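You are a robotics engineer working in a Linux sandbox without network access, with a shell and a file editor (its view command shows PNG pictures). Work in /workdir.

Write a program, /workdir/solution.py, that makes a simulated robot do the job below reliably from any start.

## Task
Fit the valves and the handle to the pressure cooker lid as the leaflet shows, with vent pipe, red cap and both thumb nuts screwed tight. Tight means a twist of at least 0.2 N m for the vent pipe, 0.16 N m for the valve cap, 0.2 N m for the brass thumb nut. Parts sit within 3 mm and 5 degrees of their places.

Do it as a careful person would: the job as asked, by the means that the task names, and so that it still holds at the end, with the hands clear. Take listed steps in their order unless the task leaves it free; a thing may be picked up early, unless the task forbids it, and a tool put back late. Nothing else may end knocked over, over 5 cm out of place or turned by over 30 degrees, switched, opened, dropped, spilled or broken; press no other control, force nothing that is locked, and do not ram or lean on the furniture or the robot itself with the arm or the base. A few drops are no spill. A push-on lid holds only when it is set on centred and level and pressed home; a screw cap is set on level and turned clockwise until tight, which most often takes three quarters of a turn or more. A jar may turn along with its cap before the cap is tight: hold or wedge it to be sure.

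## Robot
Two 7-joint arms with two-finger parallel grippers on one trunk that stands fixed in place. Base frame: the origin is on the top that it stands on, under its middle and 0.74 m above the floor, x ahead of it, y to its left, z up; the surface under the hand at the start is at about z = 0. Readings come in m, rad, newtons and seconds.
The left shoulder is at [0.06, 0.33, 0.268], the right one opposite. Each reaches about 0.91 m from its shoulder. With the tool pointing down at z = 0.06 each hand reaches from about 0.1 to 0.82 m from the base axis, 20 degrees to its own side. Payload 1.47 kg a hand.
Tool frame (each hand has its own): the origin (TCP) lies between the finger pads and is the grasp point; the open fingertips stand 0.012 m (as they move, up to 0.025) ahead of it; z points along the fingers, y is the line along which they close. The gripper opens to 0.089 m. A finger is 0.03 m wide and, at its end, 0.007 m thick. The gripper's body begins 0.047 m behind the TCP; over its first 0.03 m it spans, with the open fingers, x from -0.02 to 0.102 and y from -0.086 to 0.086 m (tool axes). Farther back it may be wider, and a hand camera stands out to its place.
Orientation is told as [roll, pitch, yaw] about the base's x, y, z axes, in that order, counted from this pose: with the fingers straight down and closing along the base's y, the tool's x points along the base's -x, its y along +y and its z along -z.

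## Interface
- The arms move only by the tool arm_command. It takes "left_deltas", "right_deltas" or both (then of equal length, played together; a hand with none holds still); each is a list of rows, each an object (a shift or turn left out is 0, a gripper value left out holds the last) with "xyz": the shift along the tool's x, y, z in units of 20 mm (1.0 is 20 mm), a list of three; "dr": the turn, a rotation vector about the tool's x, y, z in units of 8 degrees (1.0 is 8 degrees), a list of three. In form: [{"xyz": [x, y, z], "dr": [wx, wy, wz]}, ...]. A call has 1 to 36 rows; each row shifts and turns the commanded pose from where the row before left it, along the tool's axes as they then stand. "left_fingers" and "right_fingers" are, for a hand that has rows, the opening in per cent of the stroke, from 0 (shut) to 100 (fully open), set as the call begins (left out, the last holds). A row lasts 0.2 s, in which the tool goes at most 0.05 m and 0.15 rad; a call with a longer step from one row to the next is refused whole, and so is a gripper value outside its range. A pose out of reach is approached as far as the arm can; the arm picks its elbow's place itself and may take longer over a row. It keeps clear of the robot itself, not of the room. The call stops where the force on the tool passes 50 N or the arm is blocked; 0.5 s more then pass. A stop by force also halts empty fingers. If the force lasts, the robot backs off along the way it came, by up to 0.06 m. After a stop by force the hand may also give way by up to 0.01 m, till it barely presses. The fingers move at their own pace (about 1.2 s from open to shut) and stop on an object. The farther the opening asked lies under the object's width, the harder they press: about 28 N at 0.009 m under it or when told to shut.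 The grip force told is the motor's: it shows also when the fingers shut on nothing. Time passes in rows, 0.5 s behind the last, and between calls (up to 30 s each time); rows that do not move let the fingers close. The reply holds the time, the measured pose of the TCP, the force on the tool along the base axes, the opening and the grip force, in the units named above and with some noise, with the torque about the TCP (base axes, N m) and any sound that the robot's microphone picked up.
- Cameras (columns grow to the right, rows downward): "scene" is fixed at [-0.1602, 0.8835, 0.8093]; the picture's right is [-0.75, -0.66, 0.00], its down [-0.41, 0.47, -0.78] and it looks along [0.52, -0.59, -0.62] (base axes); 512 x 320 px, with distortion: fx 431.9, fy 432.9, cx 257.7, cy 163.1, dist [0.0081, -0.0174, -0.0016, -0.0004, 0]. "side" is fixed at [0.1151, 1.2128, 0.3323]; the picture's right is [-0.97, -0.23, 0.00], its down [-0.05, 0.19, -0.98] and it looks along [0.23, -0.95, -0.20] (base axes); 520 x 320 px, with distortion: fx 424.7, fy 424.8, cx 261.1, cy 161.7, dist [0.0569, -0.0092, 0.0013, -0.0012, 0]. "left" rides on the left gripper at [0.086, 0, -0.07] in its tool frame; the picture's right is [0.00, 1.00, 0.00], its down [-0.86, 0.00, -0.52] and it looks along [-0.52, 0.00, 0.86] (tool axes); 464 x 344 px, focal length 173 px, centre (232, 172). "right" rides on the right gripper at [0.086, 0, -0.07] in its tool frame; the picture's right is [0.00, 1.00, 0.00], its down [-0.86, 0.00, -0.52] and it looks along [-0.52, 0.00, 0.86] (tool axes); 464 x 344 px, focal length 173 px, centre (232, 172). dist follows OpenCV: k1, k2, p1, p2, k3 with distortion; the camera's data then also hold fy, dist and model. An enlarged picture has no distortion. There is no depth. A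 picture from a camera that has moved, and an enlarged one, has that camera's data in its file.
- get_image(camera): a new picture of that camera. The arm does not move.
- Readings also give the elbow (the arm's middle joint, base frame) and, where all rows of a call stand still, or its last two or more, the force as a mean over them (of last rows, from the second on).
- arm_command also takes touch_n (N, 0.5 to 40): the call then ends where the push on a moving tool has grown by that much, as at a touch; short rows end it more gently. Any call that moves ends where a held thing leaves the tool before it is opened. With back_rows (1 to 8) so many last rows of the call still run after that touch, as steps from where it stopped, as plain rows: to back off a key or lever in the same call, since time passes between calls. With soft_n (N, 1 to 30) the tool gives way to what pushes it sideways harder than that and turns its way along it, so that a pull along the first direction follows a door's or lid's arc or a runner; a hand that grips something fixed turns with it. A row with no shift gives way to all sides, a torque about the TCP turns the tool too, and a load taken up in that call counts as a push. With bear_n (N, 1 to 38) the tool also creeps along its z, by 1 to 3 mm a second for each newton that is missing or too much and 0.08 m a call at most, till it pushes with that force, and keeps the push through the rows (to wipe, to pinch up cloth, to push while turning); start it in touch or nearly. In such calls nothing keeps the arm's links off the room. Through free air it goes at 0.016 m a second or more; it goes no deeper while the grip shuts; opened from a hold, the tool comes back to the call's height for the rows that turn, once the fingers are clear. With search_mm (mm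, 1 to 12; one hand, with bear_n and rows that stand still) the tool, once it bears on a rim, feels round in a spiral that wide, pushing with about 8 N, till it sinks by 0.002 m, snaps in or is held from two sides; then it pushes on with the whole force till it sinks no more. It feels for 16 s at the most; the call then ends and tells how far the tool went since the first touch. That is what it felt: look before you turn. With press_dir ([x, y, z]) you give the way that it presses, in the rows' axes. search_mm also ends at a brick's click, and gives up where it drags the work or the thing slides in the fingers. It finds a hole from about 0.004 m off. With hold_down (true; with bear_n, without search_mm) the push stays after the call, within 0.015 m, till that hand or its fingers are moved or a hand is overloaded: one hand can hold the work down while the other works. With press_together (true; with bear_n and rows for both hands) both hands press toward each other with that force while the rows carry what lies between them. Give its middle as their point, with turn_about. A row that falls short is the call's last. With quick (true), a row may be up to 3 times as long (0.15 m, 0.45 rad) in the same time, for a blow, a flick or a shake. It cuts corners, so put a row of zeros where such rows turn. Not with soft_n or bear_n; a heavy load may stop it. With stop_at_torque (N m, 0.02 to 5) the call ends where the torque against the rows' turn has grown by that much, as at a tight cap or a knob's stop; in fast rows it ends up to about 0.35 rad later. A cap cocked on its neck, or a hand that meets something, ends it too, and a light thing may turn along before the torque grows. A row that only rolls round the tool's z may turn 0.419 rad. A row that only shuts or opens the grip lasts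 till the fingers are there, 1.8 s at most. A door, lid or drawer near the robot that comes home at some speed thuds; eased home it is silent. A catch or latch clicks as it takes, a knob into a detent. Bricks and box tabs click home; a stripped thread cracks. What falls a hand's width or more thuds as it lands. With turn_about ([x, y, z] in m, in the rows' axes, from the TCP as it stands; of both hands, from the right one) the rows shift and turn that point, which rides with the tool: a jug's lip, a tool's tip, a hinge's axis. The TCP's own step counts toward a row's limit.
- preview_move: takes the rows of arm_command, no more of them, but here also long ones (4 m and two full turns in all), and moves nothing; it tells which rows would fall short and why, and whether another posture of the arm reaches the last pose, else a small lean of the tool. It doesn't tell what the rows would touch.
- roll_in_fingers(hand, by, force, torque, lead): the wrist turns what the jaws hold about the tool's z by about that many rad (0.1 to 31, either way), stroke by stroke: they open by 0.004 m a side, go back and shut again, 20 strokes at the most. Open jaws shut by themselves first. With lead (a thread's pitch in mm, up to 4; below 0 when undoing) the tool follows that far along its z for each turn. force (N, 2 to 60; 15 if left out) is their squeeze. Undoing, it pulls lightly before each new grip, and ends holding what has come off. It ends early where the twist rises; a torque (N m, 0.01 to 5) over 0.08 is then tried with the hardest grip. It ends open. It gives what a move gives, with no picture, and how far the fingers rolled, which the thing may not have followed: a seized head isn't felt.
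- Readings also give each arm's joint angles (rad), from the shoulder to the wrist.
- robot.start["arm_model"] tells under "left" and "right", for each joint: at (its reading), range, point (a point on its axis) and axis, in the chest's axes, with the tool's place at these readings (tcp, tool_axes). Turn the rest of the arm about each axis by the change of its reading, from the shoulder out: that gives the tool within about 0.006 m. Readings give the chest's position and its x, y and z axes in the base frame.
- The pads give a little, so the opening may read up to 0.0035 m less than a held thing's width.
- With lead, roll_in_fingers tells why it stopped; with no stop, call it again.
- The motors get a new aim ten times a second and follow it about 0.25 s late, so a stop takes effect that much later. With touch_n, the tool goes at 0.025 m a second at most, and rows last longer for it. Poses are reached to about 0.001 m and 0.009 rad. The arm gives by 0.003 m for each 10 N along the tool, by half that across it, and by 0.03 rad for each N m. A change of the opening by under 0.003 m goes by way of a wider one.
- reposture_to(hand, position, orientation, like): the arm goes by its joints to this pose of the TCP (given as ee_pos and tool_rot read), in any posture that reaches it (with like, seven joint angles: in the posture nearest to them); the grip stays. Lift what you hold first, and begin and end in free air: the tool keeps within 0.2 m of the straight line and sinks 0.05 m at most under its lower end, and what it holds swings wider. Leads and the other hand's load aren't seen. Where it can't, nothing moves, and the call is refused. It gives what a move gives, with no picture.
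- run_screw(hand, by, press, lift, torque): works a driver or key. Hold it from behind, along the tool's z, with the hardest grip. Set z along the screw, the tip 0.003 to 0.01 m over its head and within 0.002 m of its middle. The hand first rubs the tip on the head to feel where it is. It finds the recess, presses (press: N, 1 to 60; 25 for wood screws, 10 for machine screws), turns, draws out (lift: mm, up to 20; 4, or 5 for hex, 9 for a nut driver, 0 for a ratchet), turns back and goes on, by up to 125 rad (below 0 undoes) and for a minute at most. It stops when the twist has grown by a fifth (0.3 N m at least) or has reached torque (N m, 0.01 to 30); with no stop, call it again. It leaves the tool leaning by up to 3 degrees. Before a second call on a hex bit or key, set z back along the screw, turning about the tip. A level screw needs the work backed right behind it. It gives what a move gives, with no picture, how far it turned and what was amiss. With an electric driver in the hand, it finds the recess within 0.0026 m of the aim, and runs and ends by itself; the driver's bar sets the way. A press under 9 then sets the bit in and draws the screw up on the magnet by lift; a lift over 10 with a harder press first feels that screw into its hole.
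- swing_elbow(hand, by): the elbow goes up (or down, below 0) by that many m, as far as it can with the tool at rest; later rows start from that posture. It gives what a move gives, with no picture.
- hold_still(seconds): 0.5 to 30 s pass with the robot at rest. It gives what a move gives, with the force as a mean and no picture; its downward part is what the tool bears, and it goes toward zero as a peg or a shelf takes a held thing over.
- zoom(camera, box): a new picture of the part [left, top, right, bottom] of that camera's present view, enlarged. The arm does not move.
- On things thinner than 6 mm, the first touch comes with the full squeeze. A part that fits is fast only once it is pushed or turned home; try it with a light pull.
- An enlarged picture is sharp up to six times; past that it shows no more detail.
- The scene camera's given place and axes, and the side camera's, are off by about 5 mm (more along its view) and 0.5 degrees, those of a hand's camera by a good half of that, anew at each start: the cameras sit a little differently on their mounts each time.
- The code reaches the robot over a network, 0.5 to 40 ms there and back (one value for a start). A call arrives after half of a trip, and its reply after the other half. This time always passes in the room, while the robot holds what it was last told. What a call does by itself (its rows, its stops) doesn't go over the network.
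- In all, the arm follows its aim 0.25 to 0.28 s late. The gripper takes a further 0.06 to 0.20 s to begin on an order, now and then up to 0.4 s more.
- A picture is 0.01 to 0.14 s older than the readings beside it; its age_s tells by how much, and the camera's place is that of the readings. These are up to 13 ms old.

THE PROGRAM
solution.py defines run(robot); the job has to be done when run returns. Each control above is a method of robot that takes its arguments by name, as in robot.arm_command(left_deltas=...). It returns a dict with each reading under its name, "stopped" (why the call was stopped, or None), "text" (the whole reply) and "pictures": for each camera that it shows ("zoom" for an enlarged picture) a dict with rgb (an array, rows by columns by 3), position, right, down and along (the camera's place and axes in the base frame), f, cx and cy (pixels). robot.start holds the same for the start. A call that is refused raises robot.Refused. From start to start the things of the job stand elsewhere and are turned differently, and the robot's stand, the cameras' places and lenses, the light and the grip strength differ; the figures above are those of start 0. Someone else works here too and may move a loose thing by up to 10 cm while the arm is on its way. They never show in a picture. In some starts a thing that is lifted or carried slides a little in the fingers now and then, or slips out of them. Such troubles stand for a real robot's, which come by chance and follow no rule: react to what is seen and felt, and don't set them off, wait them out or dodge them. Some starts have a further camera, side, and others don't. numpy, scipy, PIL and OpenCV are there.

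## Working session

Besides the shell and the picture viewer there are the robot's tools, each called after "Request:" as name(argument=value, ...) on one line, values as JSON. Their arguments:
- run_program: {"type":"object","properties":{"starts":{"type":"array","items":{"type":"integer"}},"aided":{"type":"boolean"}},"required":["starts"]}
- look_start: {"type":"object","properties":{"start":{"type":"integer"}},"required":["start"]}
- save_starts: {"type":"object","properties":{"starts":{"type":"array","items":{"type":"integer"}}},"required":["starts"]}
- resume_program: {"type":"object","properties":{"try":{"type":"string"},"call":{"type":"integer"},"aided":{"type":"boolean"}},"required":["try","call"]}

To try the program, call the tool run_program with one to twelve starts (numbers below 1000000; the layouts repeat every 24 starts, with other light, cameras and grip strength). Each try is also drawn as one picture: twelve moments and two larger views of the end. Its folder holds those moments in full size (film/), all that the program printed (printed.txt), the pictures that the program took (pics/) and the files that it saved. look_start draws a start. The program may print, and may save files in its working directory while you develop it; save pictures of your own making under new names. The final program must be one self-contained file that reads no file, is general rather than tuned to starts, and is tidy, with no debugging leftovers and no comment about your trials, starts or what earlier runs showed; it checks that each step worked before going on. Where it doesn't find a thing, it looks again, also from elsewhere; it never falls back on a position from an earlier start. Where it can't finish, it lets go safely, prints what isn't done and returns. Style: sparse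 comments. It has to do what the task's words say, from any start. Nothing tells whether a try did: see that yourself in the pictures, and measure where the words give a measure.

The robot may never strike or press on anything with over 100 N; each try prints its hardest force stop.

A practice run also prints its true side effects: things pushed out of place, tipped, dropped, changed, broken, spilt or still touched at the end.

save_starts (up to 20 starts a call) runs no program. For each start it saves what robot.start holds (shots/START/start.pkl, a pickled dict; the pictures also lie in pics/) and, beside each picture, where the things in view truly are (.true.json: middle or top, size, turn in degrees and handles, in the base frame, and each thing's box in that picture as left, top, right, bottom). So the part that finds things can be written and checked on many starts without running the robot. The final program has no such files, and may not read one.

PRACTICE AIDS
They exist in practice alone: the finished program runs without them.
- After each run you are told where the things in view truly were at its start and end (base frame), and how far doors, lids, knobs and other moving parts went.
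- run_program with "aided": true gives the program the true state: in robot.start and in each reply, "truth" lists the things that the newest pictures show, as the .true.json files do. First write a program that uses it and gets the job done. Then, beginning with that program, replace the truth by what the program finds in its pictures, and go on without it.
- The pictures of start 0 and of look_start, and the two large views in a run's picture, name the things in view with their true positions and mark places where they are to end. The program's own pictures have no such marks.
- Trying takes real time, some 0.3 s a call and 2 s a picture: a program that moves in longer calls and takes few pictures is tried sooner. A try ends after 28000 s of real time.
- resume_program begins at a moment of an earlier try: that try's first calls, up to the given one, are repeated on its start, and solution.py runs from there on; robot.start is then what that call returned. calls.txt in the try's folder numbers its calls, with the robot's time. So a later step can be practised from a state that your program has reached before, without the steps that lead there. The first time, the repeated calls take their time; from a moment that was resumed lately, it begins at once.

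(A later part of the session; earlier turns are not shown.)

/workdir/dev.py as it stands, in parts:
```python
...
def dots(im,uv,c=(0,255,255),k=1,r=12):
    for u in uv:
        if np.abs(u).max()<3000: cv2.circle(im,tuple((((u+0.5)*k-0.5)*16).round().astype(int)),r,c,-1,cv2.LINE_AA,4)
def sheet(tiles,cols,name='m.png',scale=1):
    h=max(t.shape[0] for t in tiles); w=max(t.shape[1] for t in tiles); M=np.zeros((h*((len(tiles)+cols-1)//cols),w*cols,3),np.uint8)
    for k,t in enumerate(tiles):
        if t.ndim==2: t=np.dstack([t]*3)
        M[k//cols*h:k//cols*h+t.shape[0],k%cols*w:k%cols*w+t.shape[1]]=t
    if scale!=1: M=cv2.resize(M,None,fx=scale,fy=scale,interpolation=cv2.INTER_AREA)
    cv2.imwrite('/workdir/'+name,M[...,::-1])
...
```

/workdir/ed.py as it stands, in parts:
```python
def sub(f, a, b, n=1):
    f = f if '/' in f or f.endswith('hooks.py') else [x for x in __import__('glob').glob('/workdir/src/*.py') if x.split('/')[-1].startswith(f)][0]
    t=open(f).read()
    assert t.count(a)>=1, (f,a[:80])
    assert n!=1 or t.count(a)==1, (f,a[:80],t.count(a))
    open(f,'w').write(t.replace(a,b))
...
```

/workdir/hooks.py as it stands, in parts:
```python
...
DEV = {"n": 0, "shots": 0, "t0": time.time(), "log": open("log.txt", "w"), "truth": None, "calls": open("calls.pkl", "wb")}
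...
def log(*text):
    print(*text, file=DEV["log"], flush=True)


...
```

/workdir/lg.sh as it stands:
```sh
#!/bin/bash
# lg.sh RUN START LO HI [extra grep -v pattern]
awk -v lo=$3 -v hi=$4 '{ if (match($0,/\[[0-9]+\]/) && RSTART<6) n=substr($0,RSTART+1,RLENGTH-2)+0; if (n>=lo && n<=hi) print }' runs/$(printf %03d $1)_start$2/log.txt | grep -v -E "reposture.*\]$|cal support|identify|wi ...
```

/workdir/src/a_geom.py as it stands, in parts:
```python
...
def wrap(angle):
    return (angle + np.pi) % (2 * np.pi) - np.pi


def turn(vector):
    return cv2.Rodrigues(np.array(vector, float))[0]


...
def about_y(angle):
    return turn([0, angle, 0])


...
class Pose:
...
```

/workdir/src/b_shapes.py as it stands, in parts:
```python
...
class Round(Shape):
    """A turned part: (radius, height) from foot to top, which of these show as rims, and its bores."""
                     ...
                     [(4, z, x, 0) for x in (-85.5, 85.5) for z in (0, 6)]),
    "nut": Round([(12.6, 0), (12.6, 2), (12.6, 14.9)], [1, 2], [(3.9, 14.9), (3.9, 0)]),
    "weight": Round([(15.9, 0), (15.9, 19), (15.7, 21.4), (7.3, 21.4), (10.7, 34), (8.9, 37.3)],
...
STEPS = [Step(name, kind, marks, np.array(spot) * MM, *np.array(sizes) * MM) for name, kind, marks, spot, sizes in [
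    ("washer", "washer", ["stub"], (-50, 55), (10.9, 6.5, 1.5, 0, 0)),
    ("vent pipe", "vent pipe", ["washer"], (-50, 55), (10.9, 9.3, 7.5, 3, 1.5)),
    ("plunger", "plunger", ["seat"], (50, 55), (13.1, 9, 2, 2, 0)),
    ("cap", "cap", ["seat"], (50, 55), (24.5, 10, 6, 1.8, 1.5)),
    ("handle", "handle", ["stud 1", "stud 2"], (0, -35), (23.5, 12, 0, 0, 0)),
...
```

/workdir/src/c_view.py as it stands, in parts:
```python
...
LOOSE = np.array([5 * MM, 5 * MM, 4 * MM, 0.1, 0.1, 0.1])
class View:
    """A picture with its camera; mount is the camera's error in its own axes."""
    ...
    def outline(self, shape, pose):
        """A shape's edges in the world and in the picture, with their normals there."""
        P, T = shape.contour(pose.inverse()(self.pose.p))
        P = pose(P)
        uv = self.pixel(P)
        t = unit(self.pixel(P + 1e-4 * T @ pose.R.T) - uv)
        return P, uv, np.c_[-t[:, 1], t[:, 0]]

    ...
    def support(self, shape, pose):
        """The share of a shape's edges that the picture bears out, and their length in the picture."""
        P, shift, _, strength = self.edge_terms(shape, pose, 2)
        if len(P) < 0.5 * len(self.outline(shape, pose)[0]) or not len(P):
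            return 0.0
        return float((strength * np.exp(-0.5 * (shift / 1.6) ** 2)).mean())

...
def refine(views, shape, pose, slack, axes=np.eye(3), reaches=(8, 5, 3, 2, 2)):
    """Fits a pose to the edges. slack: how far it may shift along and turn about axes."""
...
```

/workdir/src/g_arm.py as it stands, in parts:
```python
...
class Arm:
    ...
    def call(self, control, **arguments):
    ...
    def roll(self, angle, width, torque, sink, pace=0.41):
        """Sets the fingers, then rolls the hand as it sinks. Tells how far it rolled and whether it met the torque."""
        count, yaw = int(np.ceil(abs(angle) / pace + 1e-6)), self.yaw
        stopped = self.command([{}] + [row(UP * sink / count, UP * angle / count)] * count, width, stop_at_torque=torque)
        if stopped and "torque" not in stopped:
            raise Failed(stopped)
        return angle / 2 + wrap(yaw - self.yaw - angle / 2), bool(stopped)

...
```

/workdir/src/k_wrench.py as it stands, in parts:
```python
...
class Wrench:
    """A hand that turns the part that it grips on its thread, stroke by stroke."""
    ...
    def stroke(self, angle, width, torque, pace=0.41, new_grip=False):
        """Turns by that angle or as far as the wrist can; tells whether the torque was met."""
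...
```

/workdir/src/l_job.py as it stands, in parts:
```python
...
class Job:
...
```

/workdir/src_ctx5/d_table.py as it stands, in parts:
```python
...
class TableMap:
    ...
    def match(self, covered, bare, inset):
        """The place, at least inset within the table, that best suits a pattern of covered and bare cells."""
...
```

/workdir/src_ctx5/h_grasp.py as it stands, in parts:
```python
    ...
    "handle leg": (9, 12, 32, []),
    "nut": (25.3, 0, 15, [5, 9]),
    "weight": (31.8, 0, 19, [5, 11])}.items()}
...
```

View /workdir/m.png

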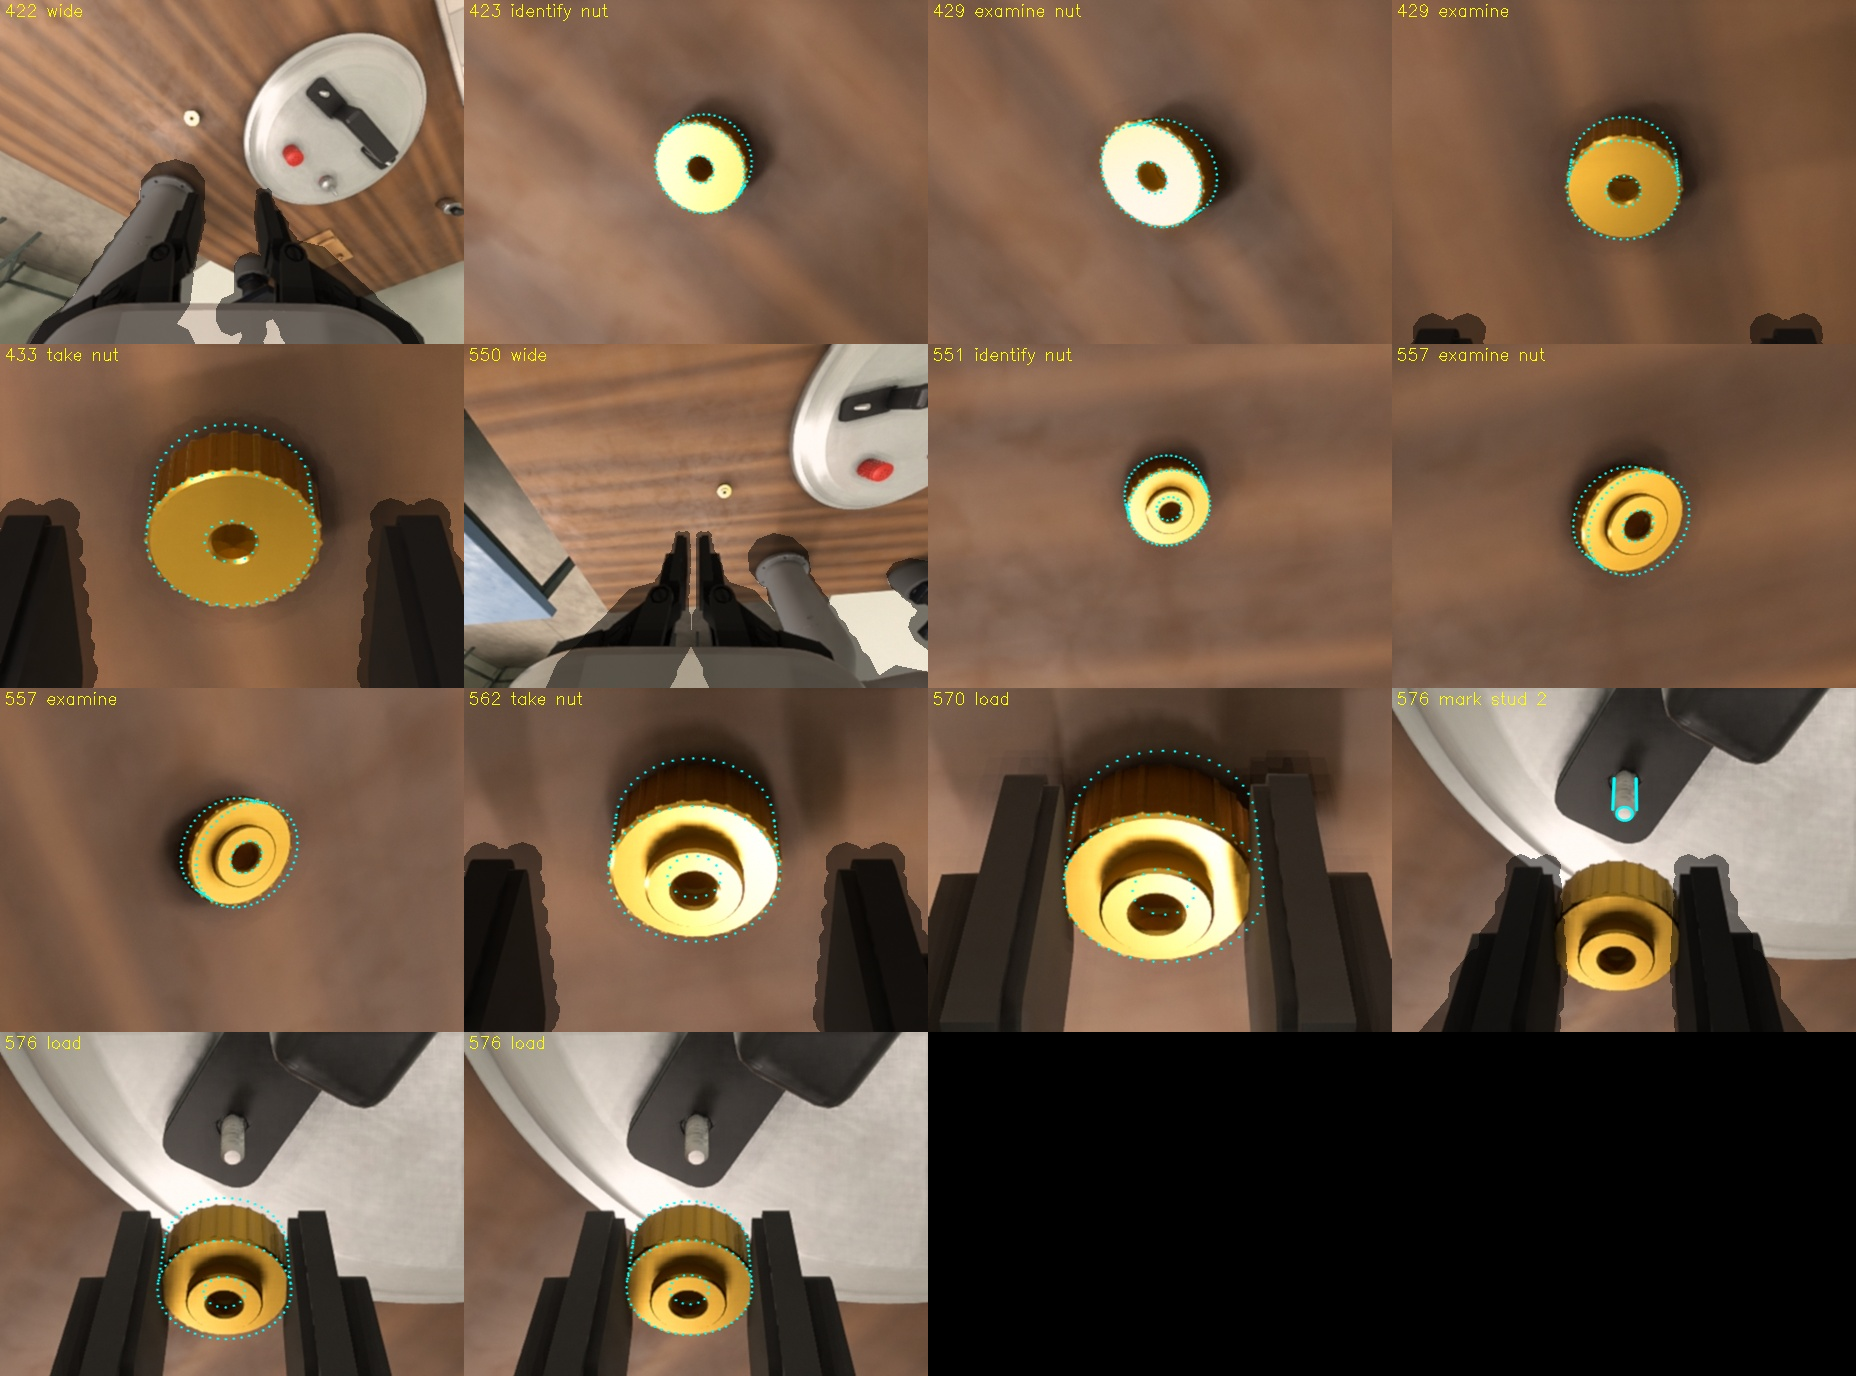

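```bash
cd /workdir && cat >> dev.py <<'EOF'
def pics(run,s):
    d=f'/workdir/runs/{run:03d}_start{s}'; calls=[int(l.split()[0]) for l in open(d+'/calls.txt') if l.split()[-1] in('zoom','get_image')]
    F=sorted([x for x in glob.glob(f'{d}/pics/*.png') if '/000_' not in x],key=lambda x:int(os.path.basename(x).split('_')[0]))
    return dict(zip(calls,F))
def load_pic(f):
    p=json.load(open(f[:-4]+'.json')); p={k:(np.array(v) if isinstance(v,list) else v) for k,v in p.items()}
    p['rgb']=cv2.imread(f)[...,::-1].copy(); return p
def calls(run,s):
    out={}
    with open(f'/workdir/runs/{run:03d}_start{s}/calls.pkl','rb') as f:
        while True:
            try: c=pickle.load(f); out[c[0]]=c
            except EOFError: return out
def mounts(run,s):
    import re
    C=calls(run,s); out={}
    for l in open(f'/workdir/runs/{run:03d}_start{s}/log.txt'):
        m=re.match(r' \[(\d+)\] calibrated x=\[([^\]]*)\]',l)
        if m: x=np.array(m[2].split(),float)/1000; out[C[int(m[1])][1]]=Pose(x[:3],turn(x[3:6]))
    return out
EOF
ls runs/021_start0/pics | head; sed -n 550,562p runs/021_start0/calls.txt; grep -c . runs/021_start0/calls.txt; grep calibrated runs/021_start0/log.txt | cut -c1-150; grep -n REFUSED runs/021_start0/log.txt | cut -c1-100
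```

```text
000_left.json
000_left.png
000_right.json
000_right.png
000_scene.json
000_scene.png
000_side.json
000_side.png
004_zoom.json
004_zoom.png
550 981.8 s get_image
551 982.7 s zoom
552 986.4 s reposture_to
553 987.4 s hold_still
554 987.5 s zoom
555 990.3 s reposture_to
556 991.3 s hold_still
557 991.4 s zoom
558 997.0 s reposture_to
559 998.3 s arm_command
560 1001.0 s arm_command
561 1002.0 s hold_still
562 1002.0 s zoom
944
 [24] calibrated x=[ 2.66 -0.09 -2.6   3.73 -5.48  0.91  1.42  2.08] miss=[-0.45 -0.86  0.11 -0.47  0.9   0.46 -1.21  0.51  1.48 -0.01 -0.65  0.23]
 [45] calibrated x=[ 0.29 -1.26 -3.89  0.03  1.11  2.15 -0.07 -1.08] miss=[-0.73  0.31  0.91  0.1  -0.39 -0.32  0.86  0.2  -0.06 -0.28 -0.36  0.07]
318: [283] REFUSED left it found no way there; nothing moved from=[476.63 274.93 359.48] q=[ 0.13 -0
320: [283] REFUSED left it found no way there; nothing moved from=[476.63 274.93 359.48] q=[ 0.13 -0
322: [283] REFUSED left it found no way there; nothing moved from=[476.63 274.93 359.48] q=[ 0.13 -0
325: [284] REFUSED left it found no way there; nothing moved from=[423.33 246.73 260.98] q=[-0.02 -0
328: [285] REFUSED left it found no way there; nothing moved from=[423.73 246.63 419.98] q=[-0.02 -0
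353: [310] REFUSED left it found no way there; nothing moved from=[424.12 121.03 360.3 ] q=[ 0.5  -0
357: [311] REFUSED left it found no way there; nothing moved from=[381.42 329.53 404.3 ] q=[-0.01 -0
359: [311] REFUSED left it found no way there; nothing moved from=[381.42 329.53 404.3 ] q=[-0.01 -0
361: [311] REFUSED left it found no way there; nothing moved from=[381.42 329.53 404.3 ] q=[-0.01 -0
363: [311] REFUSED left it found no way there; nothing moved from=[381.42 329.53 404.3 ] q=[-0.01 -0
```

```bash
cd /workdir && cat > nb.py <<'EOF'
from dev import *
P=pics(21,0); M=mounts(21,0)
V=[View(load_pic(P[n]),M['left']) for n in (554,557,562)]
best=[]
for rb in (6.5,7,7.5):
  for hb in (2.5,3,3.5,4,4.5):
    S=Round([(rb,0),(rb,hb),(12.6,hb),(12.6,14.9)],[0,1,2,3],[(3.7,14.9),(3.7,0)])
    pose=Pose([0.303,0.4605,0.0149],about_y(np.pi))
    f=refine(V,S,pose,LOOSE); f=refine(V,S,f,LOOSE)
    best.append((np.mean([v.support(S,f) for v in V]),rb,hb,S,f)); print(rb,hb,round(best[-1][0],2),f.p*1000)
_,rb,hb,S,f=max(best,key=lambda b:b[0]); T=[]
for v in V:
    im=cv2.resize(v.rgb,None,fx=1.5,fy=1.5); dots(im,v.outline(S,f)[1],k=1.5); T.append(im)
sheet(T,3)
EOF
python3 nb.py
```

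```text
6.5 2.5 0.7 [303.295 461.27   13.369]
6.5 3 0.72 [303.3   461.279  13.862]
6.5 3.5 0.72 [303.303 461.283  14.342]
6.5 4 0.72 [303.301 461.272  14.874]
6.5 4.5 0.72 [303.321 461.273  15.335]
7 2.5 0.76 [303.283 461.338  13.403]
7 3 0.81 [303.309 461.324  13.871]
7 3.5 0.85 [303.287 461.298  14.448]
7 4 0.84 [303.329 461.275  14.795]
7 4.5 0.8 [303.435 461.249  15.031]
7.5 2.5 0.78 [303.306 461.283  13.466]
7.5 3 0.83 [303.235 461.331  13.893]
7.5 3.5 0.84 [303.291 461.279  14.371]
7.5 4 0.83 [303.275 461.319  14.873]
7.5 4.5 0.81 [303.298 461.324  15.293]
```

View /workdir/m.png

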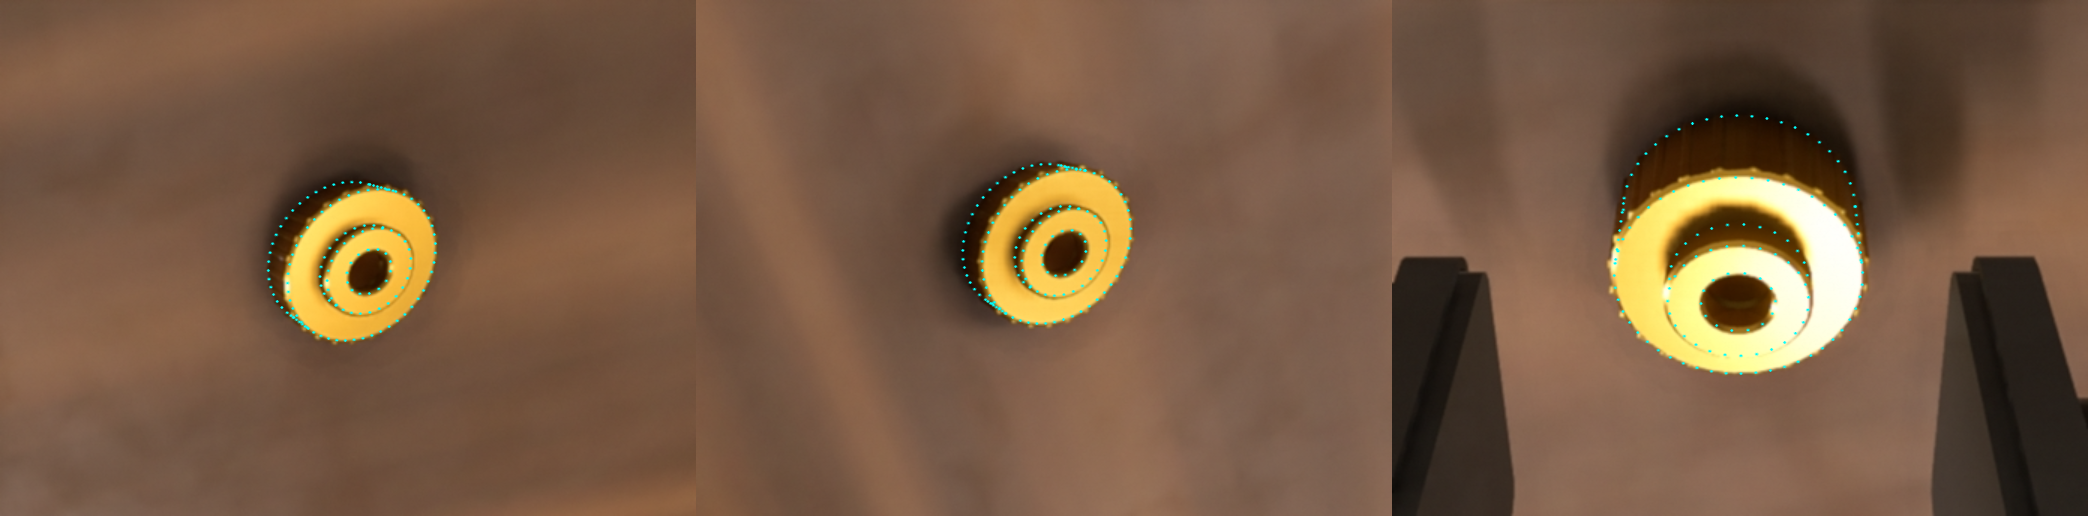

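```bash
cd /workdir && W=190 ./lg.sh 21 17 128 160 | grep -v "^ truth" | head -60; echo; W=190 ./lg.sh 21 17 128 160 | grep "^ truth" | grep -o "'ent pipe': ([^)]*)" | tr '\n' ' ' | sed "s/'ent pipe'://g"
```

```text
 [128] t=181 r {'stop_at_torque': 0.12, 'right_fingers': 35.5} p=[ 324.7 -324.76 73.34] w=31.6 F=[0.4, 0.3, -0.2]
 [129] t=184 r {'stop_at_torque': 0.12, 'right_fingers': 25.3} p=[ 323.8 -325.36 72.24] w=26.8 F=[-3.0, -2.9, -0.6]
 [130] t=188 r {'stop_at_torque': 0.12, 'right_fingers': 35.5} p=[ 324.8 -325.06 72.44] w=31.3 F=[-0.9, 0.2, -0.3]
 [131] t=190 r {'stop_at_torque': 0.12, 'right_fingers': 25.3} p=[ 324. -324.96 71.44] w=26.1 F=[-3.5, -2.5, 0.5]
 [132] t=194 r {'stop_at_torque': 0.12, 'right_fingers': 35.5} p=[ 325. -324.56 71.14] w=31.6 F=[0.0, -0.3, 0.4]
 [133] t=197 r {'stop_at_torque': 0.12, 'right_fingers': 25.3} p=[ 324.3 -325.96 70.24] w=26.2 F=[-1.5, -4.6, -0.6]
 [134] t=200 r {'stop_at_torque': 0.12, 'right_fingers': 35.5} p=[ 324.8 -325.26 71.74] w=31.6 F=[-0.3, 0.1, 0.1]
 [135] t=203 r {'stop_at_torque': 0.12, 'right_fingers': 25.3} p=[ 324.2 -324.66 70.34] w=26.3 F=[-3.6, -1.8, 2.0]
 [136] t=206 r {'stop_at_torque': 0.12, 'right_fingers': 35.5} p=[ 324.7 -324.16 70.44] w=32.0 F=[-0.1, -0.5, -0.1]
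 [137] t=209 r {'stop_at_torque': 0.12, 'right_fingers': 25.3} p=[ 324.4 -324.76 69.24] w=26.6 F=[-2.7, 1.4, -0.1]
 [138] t=212 r {'stop_at_torque': 0.12, 'right_fingers': 35.5} p=[ 324.7 -324.46 69.24] w=31.1 F=[-0.4, -0.6, 0.4]
 [139] t=214 r {'stop_at_torque': 0.12, 'right_fingers': 25.3} p=[ 325.3 -324.06 69.64] w=25.9 F=[-0.3, 0.2, 1.1] STOP6 the torque grew by the amount asked; the commanded pose is now the mea
 [140] t=216 r {'stop_at_torque': 0.12, 'right_fingers': 35.5} p=[ 325. -323.96 69.14] w=31.5 F=[0.5, 0.1, -0.1]
 [141] t=226 r {'stop_at_torque': 0.2, 'right_fingers': 0.0} p=[ 325.2 -323.26 69.14] w=26.3 F=[-0.8, 1.6, 0.0]
 [142] t=229 r {'stop_at_torque': 0.12, 'right_fingers': 25.3} p=[ 324.4 -324.36 68.34] w=26.3 F=[-2.7, -1.9, -0.4]
 [143] t=232 r {'stop_at_torque': 0.12, 'right_fingers': 35.5} p=[ 325.3 -324.56 68.94] w=31.7 F=[0.3, 0.2, -0.1]
 [144] t=234 r {'stop_at_torque': 0.12, 'right_fingers': 25.3} p=[ 324.4 -324.26 68.44] w=26.8 F=[-1.7, 1.0, 1.2] STOP3 the torque grew by the amount asked; the commanded pose is now the mea
 [145] t=235 r {'stop_at_torque': 0.12, 'right_fingers': 35.5} p=[ 324.5 -323.96 68.44] w=31.6 F=[0.0, 0.4, 0.0]
 [146] t=246 r {'stop_at_torque': 0.2, 'right_fingers': 0.0} p=[ 324.5 -324.16 68.24] w=26.9 F=[0.4, 0.7, 0.3]
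 [147] t=248 r {'stop_at_torque': 0.12, 'right_fingers': 25.3} p=[ 324.3 -324.26 68.14] w=26.9 F=[0.8, 0.1, -0.6]
 [148] t=251 r {'stop_at_torque': 0.12, 'right_fingers': 35.5} p=[ 324.6 -324.16 68.34] w=31.7 F=[0.0, 1.1, -0.3]
 [149] t=253 r {'stop_at_torque': 0.12, 'right_fingers': 25.3} p=[ 324.3 -324.46 68.14] w=26.7 F=[-1.2, 0.5, 0.5] STOP3 the torque grew by the amount asked; the commanded pose is now the mea
 [150] t=255 r {'stop_at_torque': 0.12, 'right_fingers': 35.5} p=[ 324.2 -324.26 67.74] w=31.7 F=[-0.3, 0.3, -0.3]
 [151] t=266 r {'stop_at_torque': 0.2, 'right_fingers': 0.0} p=[ 324.6 -323.96 67.84] w=26.8 F=[-0.5, 3.7, -0.8]
 [152] t=267 r {'stop_at_torque': 0.12, 'right_fingers': 25.3} p=[ 324.6 -324.56 67.64] w=26.4 F=[0.3, -0.1, -0.6] STOP6 the torque grew by the amount asked; the commanded pose is now the me
 [153] t=270 r {'stop_at_torque': 0.12, 'right_fingers': 35.5} p=[ 324.6 -324.36 68.04] w=32.1 F=[-0.4, -0.2, 0.2]
 [154] t=280 r {'stop_at_torque': 0.2, 'right_fingers': 0.0} p=[ 324.5 -324.16 67.84] w=26.8 F=[0.3, 0.0, 0.2]
 [155] t=281 r {'stop_at_torque': 0.12, 'right_fingers': 35.5} p=[ 325.1 -324.06 68.64] w=31.4 F=[-0.4, -0.1, 1.1]
 [156] t=292 r {'stop_at_torque': 0.2, 'right_fingers': 0.0} p=[ 324. -324.46 68.34] w=27.0 F=[-0.5, 0.2, -0.3]
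 [156] screwed tight=False start=7.5 end=-0.27
 [157] t=293 r {'stop_at_torque': 0.5, 'right_fingers': 0.0} p=[ 324.3 -324.76 68.54] w=27.0 F=[0.7, -0.2, -0.5]
 [158] t=296 r {'stop_at_torque': 0.12, 'right_fingers': 35.5} p=[ 324.2 -324.86 68.84] w=31.7 F=[-0.2, -0.4, 0.7]
 [159] t=300 r {'stop_at_torque': 0.5, 'right_fingers': 0.0} p=[ 324.1 -324.66 68.44] w=26.6 F=[-0.2, 0.4, -0.3]
 [160] t=303 r {'stop_at_torque': 0.12, 'right_fingers': 35.5} p=[ 324.1 -324.26 68.54] w=32.2 F=[-0.2, 0.0, -0.1]

 ([324, -326, 63], 0)  ([324, -326, 62], 0)  ([324, -325, 61], 0)  ([324, -325, 60], 0)  ([324, -325, 59], 0)  ([324, -325, 60], 0) 
```

```bash
cd /workdir && W=190 ./lg.sh 21 23 140 170 | grep -v "^ truth" | head -60; echo; W=190 ./lg.sh 21 23 140 170 | grep "^ truth" | grep -o "'ent pipe': ([^)]*)" | tr '\n' ' ' | sed "s/'ent pipe'://g"
```

```text
 [140] t=196 r {'stop_at_torque': 0.12, 'right_fingers': 25.3} p=[ 355.12 -317.96 72.89] w=26.4 F=[-1.8, -0.3, 2.5]
 [141] t=199 r {'stop_at_torque': 0.12, 'right_fingers': 35.5} p=[ 355.52 -317.66 72.39] w=31.1 F=[-0.2, -0.4, -0.4]
 [142] t=202 r {'stop_at_torque': 0.12, 'right_fingers': 25.3} p=[ 354.92 -318.56 71.19] w=26.7 F=[-0.3, -3.0, 1.0]
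 [143] t=205 r {'stop_at_torque': 0.12, 'right_fingers': 35.5} p=[ 354.92 -318.26 71.69] w=31.1 F=[0.1, 0.0, -0.5]
 [144] t=208 r {'stop_at_torque': 0.12, 'right_fingers': 25.3} p=[ 355.12 -318.36 70.79] w=26.5 F=[-2.6, -1.3, 0.1]
 [145] t=211 r {'stop_at_torque': 0.12, 'right_fingers': 35.5} p=[ 355.02 -317.56 70.79] w=32.2 F=[0.0, -0.9, 0.0]
 [146] t=213 r {'stop_at_torque': 0.12, 'right_fingers': 25.3} p=[ 355.12 -318.66 69.79] w=26.9 F=[-1.4, -3.6, 0.1]
 [147] t=217 r {'stop_at_torque': 0.12, 'right_fingers': 35.5} p=[ 355.32 -317.86 69.99] w=31.3 F=[0.7, -0.4, -0.6]
 [148] t=220 r {'stop_at_torque': 0.12, 'right_fingers': 25.3} p=[ 355.12 -318.26 69.19] w=26.9 F=[-0.1, 0.9, 0.0] STOP10 the torque grew by the amount asked; the commanded pose is now the m
 [149] t=223 r {'stop_at_torque': 0.12, 'right_fingers': 35.5} p=[ 355.02 -317.96 69.09] w=31.3 F=[-0.2, 0.3, 0.0]
 [150] t=233 r {'stop_at_torque': 0.2, 'right_fingers': 0.0} p=[ 355.02 -317.96 69.09] w=27.0 F=[-0.1, 0.3, 0.0]
 [151] t=236 r {'stop_at_torque': 0.12, 'right_fingers': 25.3} p=[ 354.22 -318.46 68.59] w=27.0 F=[-1.7, -0.8, 0.1]
 [152] t=238 r {'stop_at_torque': 0.12, 'right_fingers': 35.5} p=[ 354.52 -318.46 68.29] w=31.8 F=[-0.1, 0.4, -0.1]
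 [153] t=240 r {'stop_at_torque': 0.12, 'right_fingers': 25.3} p=[ 354.02 -318.76 68.39] w=26.8 F=[-0.5, -0.6, 1.0] STOP3 the torque grew by the amount asked; the commanded pose is now the m
 [154] t=241 r {'stop_at_torque': 0.12, 'right_fingers': 35.5} p=[ 354.12 -318.76 68.29] w=32.1 F=[0.2, -0.9, 0.0]
 [155] t=251 r {'stop_at_torque': 0.2, 'right_fingers': 0.0} p=[ 353.72 -318.66 68.19] w=26.4 F=[-2.5, -0.2, 0.7]
 [156] t=253 r {'stop_at_torque': 0.12, 'right_fingers': 25.3} p=[ 353.32 -318.76 67.99] w=26.9 F=[-2.6, 0.8, 0.8]
 [157] t=256 r {'stop_at_torque': 0.12, 'right_fingers': 35.5} p=[ 354.52 -318.36 68.09] w=31.1 F=[0.5, 0.4, 1.0]
 [158] t=257 r {'stop_at_torque': 0.12, 'right_fingers': 25.3} p=[ 354.12 -318.46 67.99] w=26.8 F=[0.0, -0.4, -0.2] STOP3 the torque grew by the amount asked; the commanded pose is now the m
 [159] t=258 r {'stop_at_torque': 0.12, 'right_fingers': 35.5} p=[ 353.42 -318.66 66.99] w=32.0 F=[-0.4, 0.7, 0.3]
 [160] t=269 r {'stop_at_torque': 0.2, 'right_fingers': 0.0} p=[ 353.52 -318.56 67.99] w=26.6 F=[0.1, -0.1, -0.1]
 [161] t=271 r {'stop_at_torque': 0.12, 'right_fingers': 25.3} p=[ 352.02 -318.96 67.69] w=26.6 F=[-1.5, -0.7, -0.5]
 [162] t=274 r {'stop_at_torque': 0.12, 'right_fingers': 35.5} p=[ 353.72 -317.86 67.09] w=31.3 F=[0.5, 0.1, 0.1]
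 [163] t=276 r {'stop_at_torque': 0.12, 'right_fingers': 25.3} p=[ 352.92 -319.06 67.19] w=26.4 F=[0.4, 0.0, 0.8] STOP4 the torque grew by the amount asked; the commanded pose is now the mea
 [164] t=277 r {'stop_at_torque': 0.12, 'right_fingers': 35.5} p=[ 352.32 -319.36 67.69] w=31.4 F=[-0.2, 0.7, -0.1]
 [165] t=288 r {'stop_at_torque': 0.2, 'right_fingers': 0.0} p=[ 352.52 -318.96 67.59] w=26.9 F=[0.7, -0.2, 0.3]
 [166] t=290 r {'stop_at_torque': 0.12, 'right_fingers': 35.5} p=[ 352.62 -318.56 67.29] w=31.7 F=[-0.8, -0.3, 0.2]
 [167] t=300 r {'stop_at_torque': 0.2, 'right_fingers': 0.0} p=[ 352.12 -318.76 67.49] w=26.3 F=[0.8, 0.2, -0.7]
 [167] screwed tight=False start=7.5 end=-0.29
 [168] t=303 r {'stop_at_torque': 0.12, 'right_fingers': 35.5} p=[ 352.82 -319.06 67.29] w=31.5 F=[0.6, -0.1, 0.7]
 [169] t=308 r {'stop_at_torque': 0.5, 'right_fingers': 0.0} p=[ 352.62 -318.76 67.09] w=27.0 F=[0.0, 0.2, -0.3]
 [170] t=310 r {'stop_at_torque': 0.12, 'right_fingers': 35.5} p=[ 352.12 -319.66 68.09] w=31.8 F=[-0.1, -0.1, -0.4]

 ([354, -318, 62], 0)  ([354, -318, 61], 0)  ([354, -318, 60], 0)  ([354, -318, 59], 0)  ([353, -318, 59], 0)  ([353, -319, 59], 0)  ([351, -319, 59], 0)  ([352, -318, 59], 0) 
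```

```bash
cd /workdir && cat > t6.py <<'EOF'
from dev import *
import re
for s in (17,22,1,3,12,5,15,19,0,9,7,23):
    C=calls(21,s); L=open(f'runs/021_start{s}/log.txt').read()
    steps=[(int(a),b) for a,b in re.findall(r'\[(\d+)\] ===== step=(.*?) real',L)]
    out={}
    for n,(k,side,ctl,arg,r) in C.items():
        if ctl=='arm_command' and abs(arg.get('stop_at_torque',0)-0.28)<0.001:
            st=[b for a,b in steps if a<=n][-1]
            prev=C[n-1][4]; dy=wrap(prev[side+'_tool_rot'][2]-r[side+'_tool_rot'][2])
            out.setdefault(st[:8],[]).append(f"{n}:{'S' if r['stopped'] else '-'} M{r[side+'_moment'][2]:.2f} a{dy:.2f} f{r[side+'_finger_force']:.0f}")
    print(s)
    for k,v in out.items(): print('   ',k,' | '.join(v[:6]))
EOF
python3 t6.py
```

```text
17
    vent pip 141:- M0.14 a1.00 f28 | 146:- M0.11 a1.00 f28 | 151:- M0.10 a1.00 f28 | 154:- M0.02 a1.00 f28 | 156:- M0.11 a1.01 f28 | 239:S M-0.08 a0.23 f28
    cap 535:S M-0.01 a0.06 f28
    first th 688:S M-0.03 a0.26 f28
    second t 755:S M0.05 a0.06 f28
22
    vent pip 189:S M-0.05 a0.57 f28
    cap 344:S M-0.22 a0.24 f28
    first th 492:S M-0.16 a0.68 f28
    second t 554:S M-0.08 a0.31 f28
1
    vent pip 165:S M-0.07 a0.42 f28
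    cap 258:S M-0.29 a0.19 f27
    first th 403:S M-0.07 a0.55 f28
    second t 495:S M0.00 a0.40 f28
3
    vent pip 207:S M0.01 a0.03 f21
    cap 298:S M-0.05 a0.47 f21
    first th 467:S M-0.14 a0.25 f21
    second t 528:S M-0.07 a0.43 f20
12
    vent pip 144:S M-0.06 a0.30 f24
    cap 229:S M0.05 a0.08 f24
    first th 381:S M-0.10 a0.25 f24
    second t 450:S M0.00 a0.09 f24
5
    vent pip 182:S M-0.09 a0.04 f28
    cap 333:S M0.01 a0.04 f28
    first th 437:S M-0.06 a0.46 f28
15
    vent pip 214:S M-0.09 a0.12 f26
    cap 294:S M-0.25 a0.24 f27
    first th 457:S M-0.09 a0.06 f27
19
    vent pip 170:S M-0.07 a0.22 f28
    cap 264:S M-0.07 a0.55 f28
    first th 394:S M-0.03 a0.20 f28
0
    vent pip 212:S M0.04 a0.21 f28
    cap 336:S M-0.27 a0.31 f28
    first th 479:S M-0.02 a0.86 f28
    second t 611:- M0.01 a1.00 f28 | 618:- M0.03 a1.00 f28 | 623:- M0.08 a1.00 f28 | 630:- M0.07 a1.01 f28 | 632:- M0.10 a1.00 f28 | 773:- M0.00 a1.01 f28
9
    vent pip 143:S M-0.06 a0.47 f28
7
    vent pip 144:S M-0.05 a0.67 f24
    cap 238:S M0.02 a0.44 f24
    first th 391:S M-0.05 a0.26 f24
23
    vent pip 150:- M0.15 a1.00 f22 | 155:- M0.19 a1.00 f22 | 160:- M0.16 a1.00 f22 | 165:- M0.04 a1.00 f22 | 167:- M0.14 a1.00 f22 | 249:- M0.12 a1.00 f22
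    cap 342:S M-0.19 a0.15 f22
    first th 500:S M-0.07 a0.10 f22
```

```bash
cd /workdir && cat build.py && cat ed.py && python3 - <<'EOF'
from ed import *
sub('b','''"nut": Round([(12.6, 0), (12.6, 2), (12.6, 14.9)], [1, 2], [(3.9, 14.9), (3.9, 0)]),''','''"nut": Round([(7.2, 0), (7.2, 3.6), (12.6, 3.6), (12.6, 14.9)], [0, 1, 2, 3], [(3.8, 14.9), (3.8, 0)]),''')
sub('h','"nut": (25.3, 0, 15, [5, 9])','"nut": (25.3, 3.6, 15, [5, 9])')
EOF
cat > probe_twist.py <<'EOF'

del STEPS[2:]


def true_yaws():
    T = {t["name"]: t for t in DEV["truth"]}
    return [T[n]["yaw"] if n in T else None for n in ("vent pipe", "cooker lid")]


def probe_tighten(self):
    arm = self.arm
    for _ in range(20):
        met = self.stroke(2 * np.pi, self.span - 0.004, 0.12)
        log("P fast", met, true_yaws(), round(self.height * 1000, 1))
        if met:
            break
    self.stroke(0.01, 0, 1.0, pace=0.03, new_grip=True)
    out = []
    for _ in range(10):
        arm.roll(0.1, 0, 1.0, 0, 0.03)
        out.append((true_yaws()[0], arm.readings[arm.side + "_moment"][2]))
    log("P steps", out)
    for pace in 0.03, 0.1, 0.3:
        out = []
        for torque in 0.2, 0.24, 0.28, 0.33, 0.4:
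            self.height = self.step.rise
            h = self.height
            met = self.stroke(1, 0, torque, pace=pace, new_grip=True)
            out.append((torque, met, round((h - self.height) / self.step.pitch * 2 * np.pi, 2), true_yaws()))
        log("P pace", pace, out)
    for torque in 0.25, 0.35:
        reply = arm.call("roll_in_fingers", hand=arm.side, by=1.5, force=60, torque=torque, lead=1.5)
        log("P rif", torque, true_yaws(), reply["stopped"], reply["text"][-300:].replace("\n", " | "))
    self.height = self.step.rise
    return True


Wrench.tighten = probe_tighten
EOF
python3 build.py probe_twist.py; python3 chk.py | tail -5
```

```text
"""build.py [final] [extra files]: concatenates src/*.py (+ dev hooks unless final) into solution.py"""
import glob,sys,re
final='final' in sys.argv
text=''.join(open(f).read() for f in sorted(glob.glob('/workdir/src/*.py')))
if final:
    text='\n'.join(l for l in text.split('\n') if not re.match(r'\s*(note|trace)\(',l))
else:
    text+=open('/workdir/hooks.py').read()
    for f in sys.argv[1:]: text+=open('/workdir/'+f).read()
compile(text,'solution.py','exec')
open('/workdir/solution.py','w').write(text)
print(len(text.split('\n')),'lines')
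def sub(f, a, b, n=1):
    f = f if '/' in f or f.endswith('hooks.py') else [x for x in __import__('glob').glob('/workdir/src/*.py') if x.split('/')[-1].startswith(f)][0]
    t=open(f).read()
    assert t.count(a)>=1, (f,a[:80])
    assert n!=1 or t.count(a)==1, (f,a[:80],t.count(a))
    open(f,'w').write(t.replace(a,b))
def between(f, a, b, new):
    f = [x for x in __import__('glob').glob('/workdir/src/*.py') if x.split('/')[-1].startswith(f)][0]
    t=open(f).read(); i=t.index(a); j=t.index(b,i+1) if b else len(t)
    open(f,'w').write(t[:i]+new+t[j:])
2213 lines
undefined set()
unused set()
attrs? {'sits', 'meets', '_replace', 'flush', 'format_exc', 'Refused', 'fun', 'time', 'pitch', 'enters'}
long [429, 881, 970, 1033, 1142, 1514, 2113, 2124, 2128, 2136, 2137, 2139, 2144, 2161]
```

```bash
cd /workdir && python3 - <<'EOF'
t=open('probe_twist.py').read().replace("del STEPS[2:]","plain_fit = Job.fit\nJob.fit = lambda self, step: plain_fit(self, step) if step.kind in ('washer', 'vent pipe') else None")
open('probe_twist.py','w').write(t)
EOF
python3 build.py probe_twist.py
```

```text
2214 lines
```

Request:
run_program(starts=[17,23,12], aided=true)

```text
start 17: the program ran to its end; ended at 347 s after 192 calls; force stops 0; side effects: none; picture: runs/022_start17/film.png
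truly, at the start (base frame, m): cooker lid middle [0.321, -0.252, 0.03], turned 140.0 degrees; fibre washer middle [0.545, -0.384, 0.018], turned -52.0 degrees; pressure weight middle [0.458, -0.521, 0.019], turned 120.0 degrees; valve plunger middle [0.459, -0.346, 0.006], turned -140.0 degrees; lid handle middle [0.175, -0.009, 0.025], turned 37.0 degrees; vent pipe middle [0.535, -0.471, 0.028], turned -79.0 degrees; valve cap middle [0.482, -0.627, 0.016], turned 108.0 degrees; brass thumb nut middle [0.121, 0.032, 0.008], turned -107.0 degrees; brass thumb nut middle [0.06, -0.202, 0.008], turned -145.0 degrees; leaflet middle [0.53, -0.022, 0.133], turned -41.0 degrees; valve parts board middle [0.551, -0.437, 0.01], turned -52.0 degrees
truly, at the end (base frame, m): cooker lid middle [0.32, -0.251, 0.03], turned 139.0 degrees; fibre washer middle [0.322, -0.325, 0.038], turned -54.0 degrees; pressure weight middle [0.458, -0.521, 0.019], turned 120.0 degrees; valve plunger middle [0.459, -0.346, 0.006], turned -140.0 degrees; lid handle middle [0.175, -0.009, 0.025], turned 37.0 degrees; vent pipe middle [0.323, -0.326, 0.059], turned -119.0 degrees; valve cap middle [0.482, -0.627, 0.016], turned 108.0 degrees; brass thumb nut middle [0.121, 0.032, 0.008], turned -107.0 degrees; brass thumb nut middle [0.06, -0.202, 0.008], turned -145.0 degrees; leaflet middle [0.53, -0.022, 0.133], turned -41.0 degrees

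start 23: the program ran to its end; ended at 336 s after 204 calls; force stops 0; side effects: none; picture: runs/022_start23/film.png
truly, at the start (base frame, m): cooker lid middle [0.357, -0.244, 0.03], turned 136.0 degrees; fibre washer middle [0.446, -0.445, 0.018], turned -38.0 degrees; pressure weight middle [0.657, -0.327, 0.019], turned -157.0 degrees; valve plunger middle [0.628, -0.497, 0.011], turned -42.0 degrees; lid handle middle [0.211, 0.055, 0.025], turned 114.0 degrees; vent pipe middle [0.566, -0.452, 0.02], turned -93.0 degrees; valve cap middle [0.415, -0.476, 0.024], turned 158.0 degrees; brass thumb nut middle [0.078, -0.241, 0.008], turned -117.0 degrees; brass thumb nut middle [0.129, -0.008, 0.008], turned -57.0 degrees; valve parts board middle [0.464, -0.494, 0.01], turned -38.0 degrees; leaflet middle [0.622, -0.056, 0.133], turned -42.0 degrees
truly, at the end (base frame, m): cooker lid middle [0.356, -0.243, 0.03], turned 135.0 degrees; fibre washer middle [0.352, -0.317, 0.038], turned -57.0 degrees; pressure weight middle [0.657, -0.327, 0.019], turned -157.0 degrees; valve plunger middle [0.628, -0.497, 0.011], turned -42.0 degrees; lid handle middle [0.211, 0.055, 0.025], turned 114.0 degrees; vent pipe middle [0.352, -0.318, 0.059], turned -149.0 degrees; valve cap middle [0.415, -0.476, 0.024], turned 158.0 degrees; brass thumb nut middle [0.078, -0.241, 0.008], turned -117.0 degrees; brass thumb nut middle [0.129, -0.008, 0.008], turned -57.0 degrees; leaflet middle [0.622, -0.056, 0.133], turned -42.0 degrees

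start 12: the program ran to its end; ended at 312 s after 192 calls; force stops 0; side effects: none; picture: runs/022_start12/film.png
truly, at the start (base frame, m): cooker lid middle [0.394, -0.17, 0.03], turned 133.0 degrees; fibre washer middle [0.626, -0.348, 0.018], turned -51.0 degrees; pressure weight middle [0.662, -0.218, 0.019], turned -95.0 degrees; valve plunger middle [0.399, -0.455, 0.011], turned -80.0 degrees; lid handle middle [0.092, 0.151, 0.025], turned 99.0 degrees; vent pipe middle [0.597, -0.253, 0.02], turned -177.0 degrees; valve cap middle [0.262, -0.307, 0.016], turned 67.0 degrees; brass thumb nut middle [0.294, 0.083, 0.008], turned -86.0 degrees; brass thumb nut middle [0.096, -0.139, 0.008], turned -166.0 degrees; leaflet middle [0.664, 0.003, 0.133], turned -49.0 degrees; valve parts board middle [0.633, -0.401, 0.01], turned -51.0 degrees
truly, at the end (base frame, m): cooker lid middle [0.393, -0.17, 0.03], turned 133.0 degrees; fibre washer middle [0.388, -0.244, 0.038], turned -72.0 degrees; pressure weight middle [0.662, -0.218, 0.019], turned -95.0 degrees; valve plunger middle [0.399, -0.455, 0.011], turned -80.0 degrees; lid handle middle [0.092, 0.151, 0.025], turned 99.0 degrees; vent pipe middle [0.387, -0.244, 0.059], turned 149.0 degrees; valve cap middle [0.262, -0.307, 0.016], turned 67.0 degrees; brass thumb nut middle [0.294, 0.083, 0.008], turned -86.0 degrees; brass thumb nut middle [0.096, -0.139, 0.008], turned -166.0 degrees; leaflet middle [0.664, 0.003, 0.133], turned -49.0 degrees
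```

```bash
cd /workdir && for s in 17 23 12; do echo "== $s"; grep "^P " runs/022_start$s/log.txt | sed 's/np.float64//g; s/P rif \(.\{24\}\).*|\([^|]*\)$/P rif \1 \2/' | cut -c1-330; done
```

```text
== 17
P fast False [-170.0, 140.0] 7.0
P fast False [-1.0, 140.0] 6.2
P fast False [166.0, 140.0] 5.4
P fast False [-22.0, 140.0] 4.6
P fast False [145.0, 140.0] 3.8
P fast False [-49.0, 140.0] 3.0
P fast True [-111.0, 140.0] 2.7
P steps [(-111.0, 0.15), (-112.0, 0.22), (-113.0, 0.19), (-113.0, 0.13), (-113.0, 0.13), (-113.0, 0.11), (-113.0, 0.08), (-113.0, 0.15), (-114.0, 0.23), (-114.0, 0.2)]
P pace 0.03 [(0.2, True, (0.18), [-114.0, 139.0]), (0.24, True, (0.29), [-114.0, 139.0]), (0.28, True, (0.31), [-114.0, 139.0]), (0.33, False, (1.0), [-116.0, 139.0]), (0.4, False, (0.99), [-117.0, 139.0])]
P pace 0.1 [(0.2, True, (0.24), [-117.0, 139.0]), (0.24, True, (0.35), [-117.0, 139.0]), (0.28, True, (0.38), [-117.0, 139.0]), (0.33, False, (0.99), [-117.0, 139.0]), (0.4, False, (0.99), [-118.0, 139.0])]
P pace 0.3 [(0.2, True, (0.27), [-118.0, 139.0]), (0.24, True, (0.38), [-118.0, 139.0]), (0.28, True, (0.44), [-118.0, 139.0]), (0.33, True, (0.47), [-118.0, 139.0]), (0.4, False, (1.0), [-118.0, 139.0])]
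P rif 0.25 [-119.0, 139.0] Non  strokes: 2
P rif 0.35 [-119.0, 139.0] Non  strokes: 3
== 23
P fast False [-178.0, 135.0] 7.1
P fast False [-17.0, 135.0] 6.2
P fast False [145.0, 135.0] 5.4
P fast False [-55.0, 135.0] 4.6
P fast False [108.0, 135.0] 3.7
P fast False [-91.0, 135.0] 2.9
P fast True [-139.0, 135.0] 2.7
P steps [(-143.0, 0.29), (-144.0, 0.24), (-144.0, 0.22), (-144.0, 0.12), (-144.0, 0.1), (-144.0, 0.11), (-144.0, 0.16), (-145.0, 0.26), (-145.0, 0.21), (-145.0, 0.12)]
P pace 0.03 [(0.2, True, (0.09), [-145.0, 135.0]), (0.24, True, (0.16), [-145.0, 135.0]), (0.28, True, (0.16), [-145.0, 135.0]), (0.33, True, (0.18), [-145.0, 135.0]), (0.4, False, (0.99), [-147.0, 135.0])]
P pace 0.1 [(0.2, True, (0.14), [-147.0, 135.0]), (0.24, True, (0.19), [-147.0, 135.0]), (0.28, True, (0.19), [-147.0, 135.0]), (0.33, True, (0.22), [-147.0, 135.0]), (0.4, False, (0.99), [-148.0, 135.0])]
P pace 0.3 [(0.2, True, (0.16), [-148.0, 135.0]), (0.24, True, (0.25), [-148.0, 135.0]), (0.28, True, (0.27), [-148.0, 135.0]), (0.33, True, (0.32), [-148.0, 135.0]), (0.4, False, (1.0), [-148.0, 135.0])]
P rif 0.25 [-148.0, 135.0] Non  strokes: 2
P rif 0.35 [-149.0, 135.0] Non  strokes: 3
== 12
P fast False [80.0, 134.0] 7.1
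P fast False [-129.0, 134.0] 6.2
P fast False [20.0, 134.0] 5.3
P fast False [170.0, 134.0] 4.4
P fast False [-40.0, 134.0] 3.6
P fast True [165.0, 133.0] 2.8
P steps [(159.0, 0.15), (157.0, 0.29), (156.0, 0.15), (156.0, 0.14), (156.0, 0.1), (156.0, -0.02), (156.0, 0.25), (155.0, 0.2), (154.0, 0.25), (154.0, 0.17)]
P pace 0.03 [(0.2, True, (0.09), [154.0, 133.0]), (0.24, True, (0.13), [154.0, 133.0]), (0.28, True, (0.17), [154.0, 133.0]), (0.33, True, (0.8), [153.0, 133.0]), (0.4, False, (1.0), [151.0, 133.0])]
P pace 0.1 [(0.2, True, (0.16), [151.0, 133.0]), (0.24, True, (0.19), [151.0, 133.0]), (0.28, True, (0.21), [151.0, 133.0]), (0.33, True, (0.86), [150.0, 133.0]), (0.4, False, (1.0), [150.0, 133.0])]
P pace 0.3 [(0.2, True, (0.21), [150.0, 133.0]), (0.24, True, (0.3), [150.0, 133.0]), (0.28, True, (0.29), [150.0, 133.0]), (0.33, True, (0.93), [150.0, 133.0]), (0.4, False, (1.0), [149.0, 133.0])]
P rif 0.25 [149.0, 133.0] None  strokes: 2
P rif 0.35 [149.0, 133.0] None  strokes: 2
```

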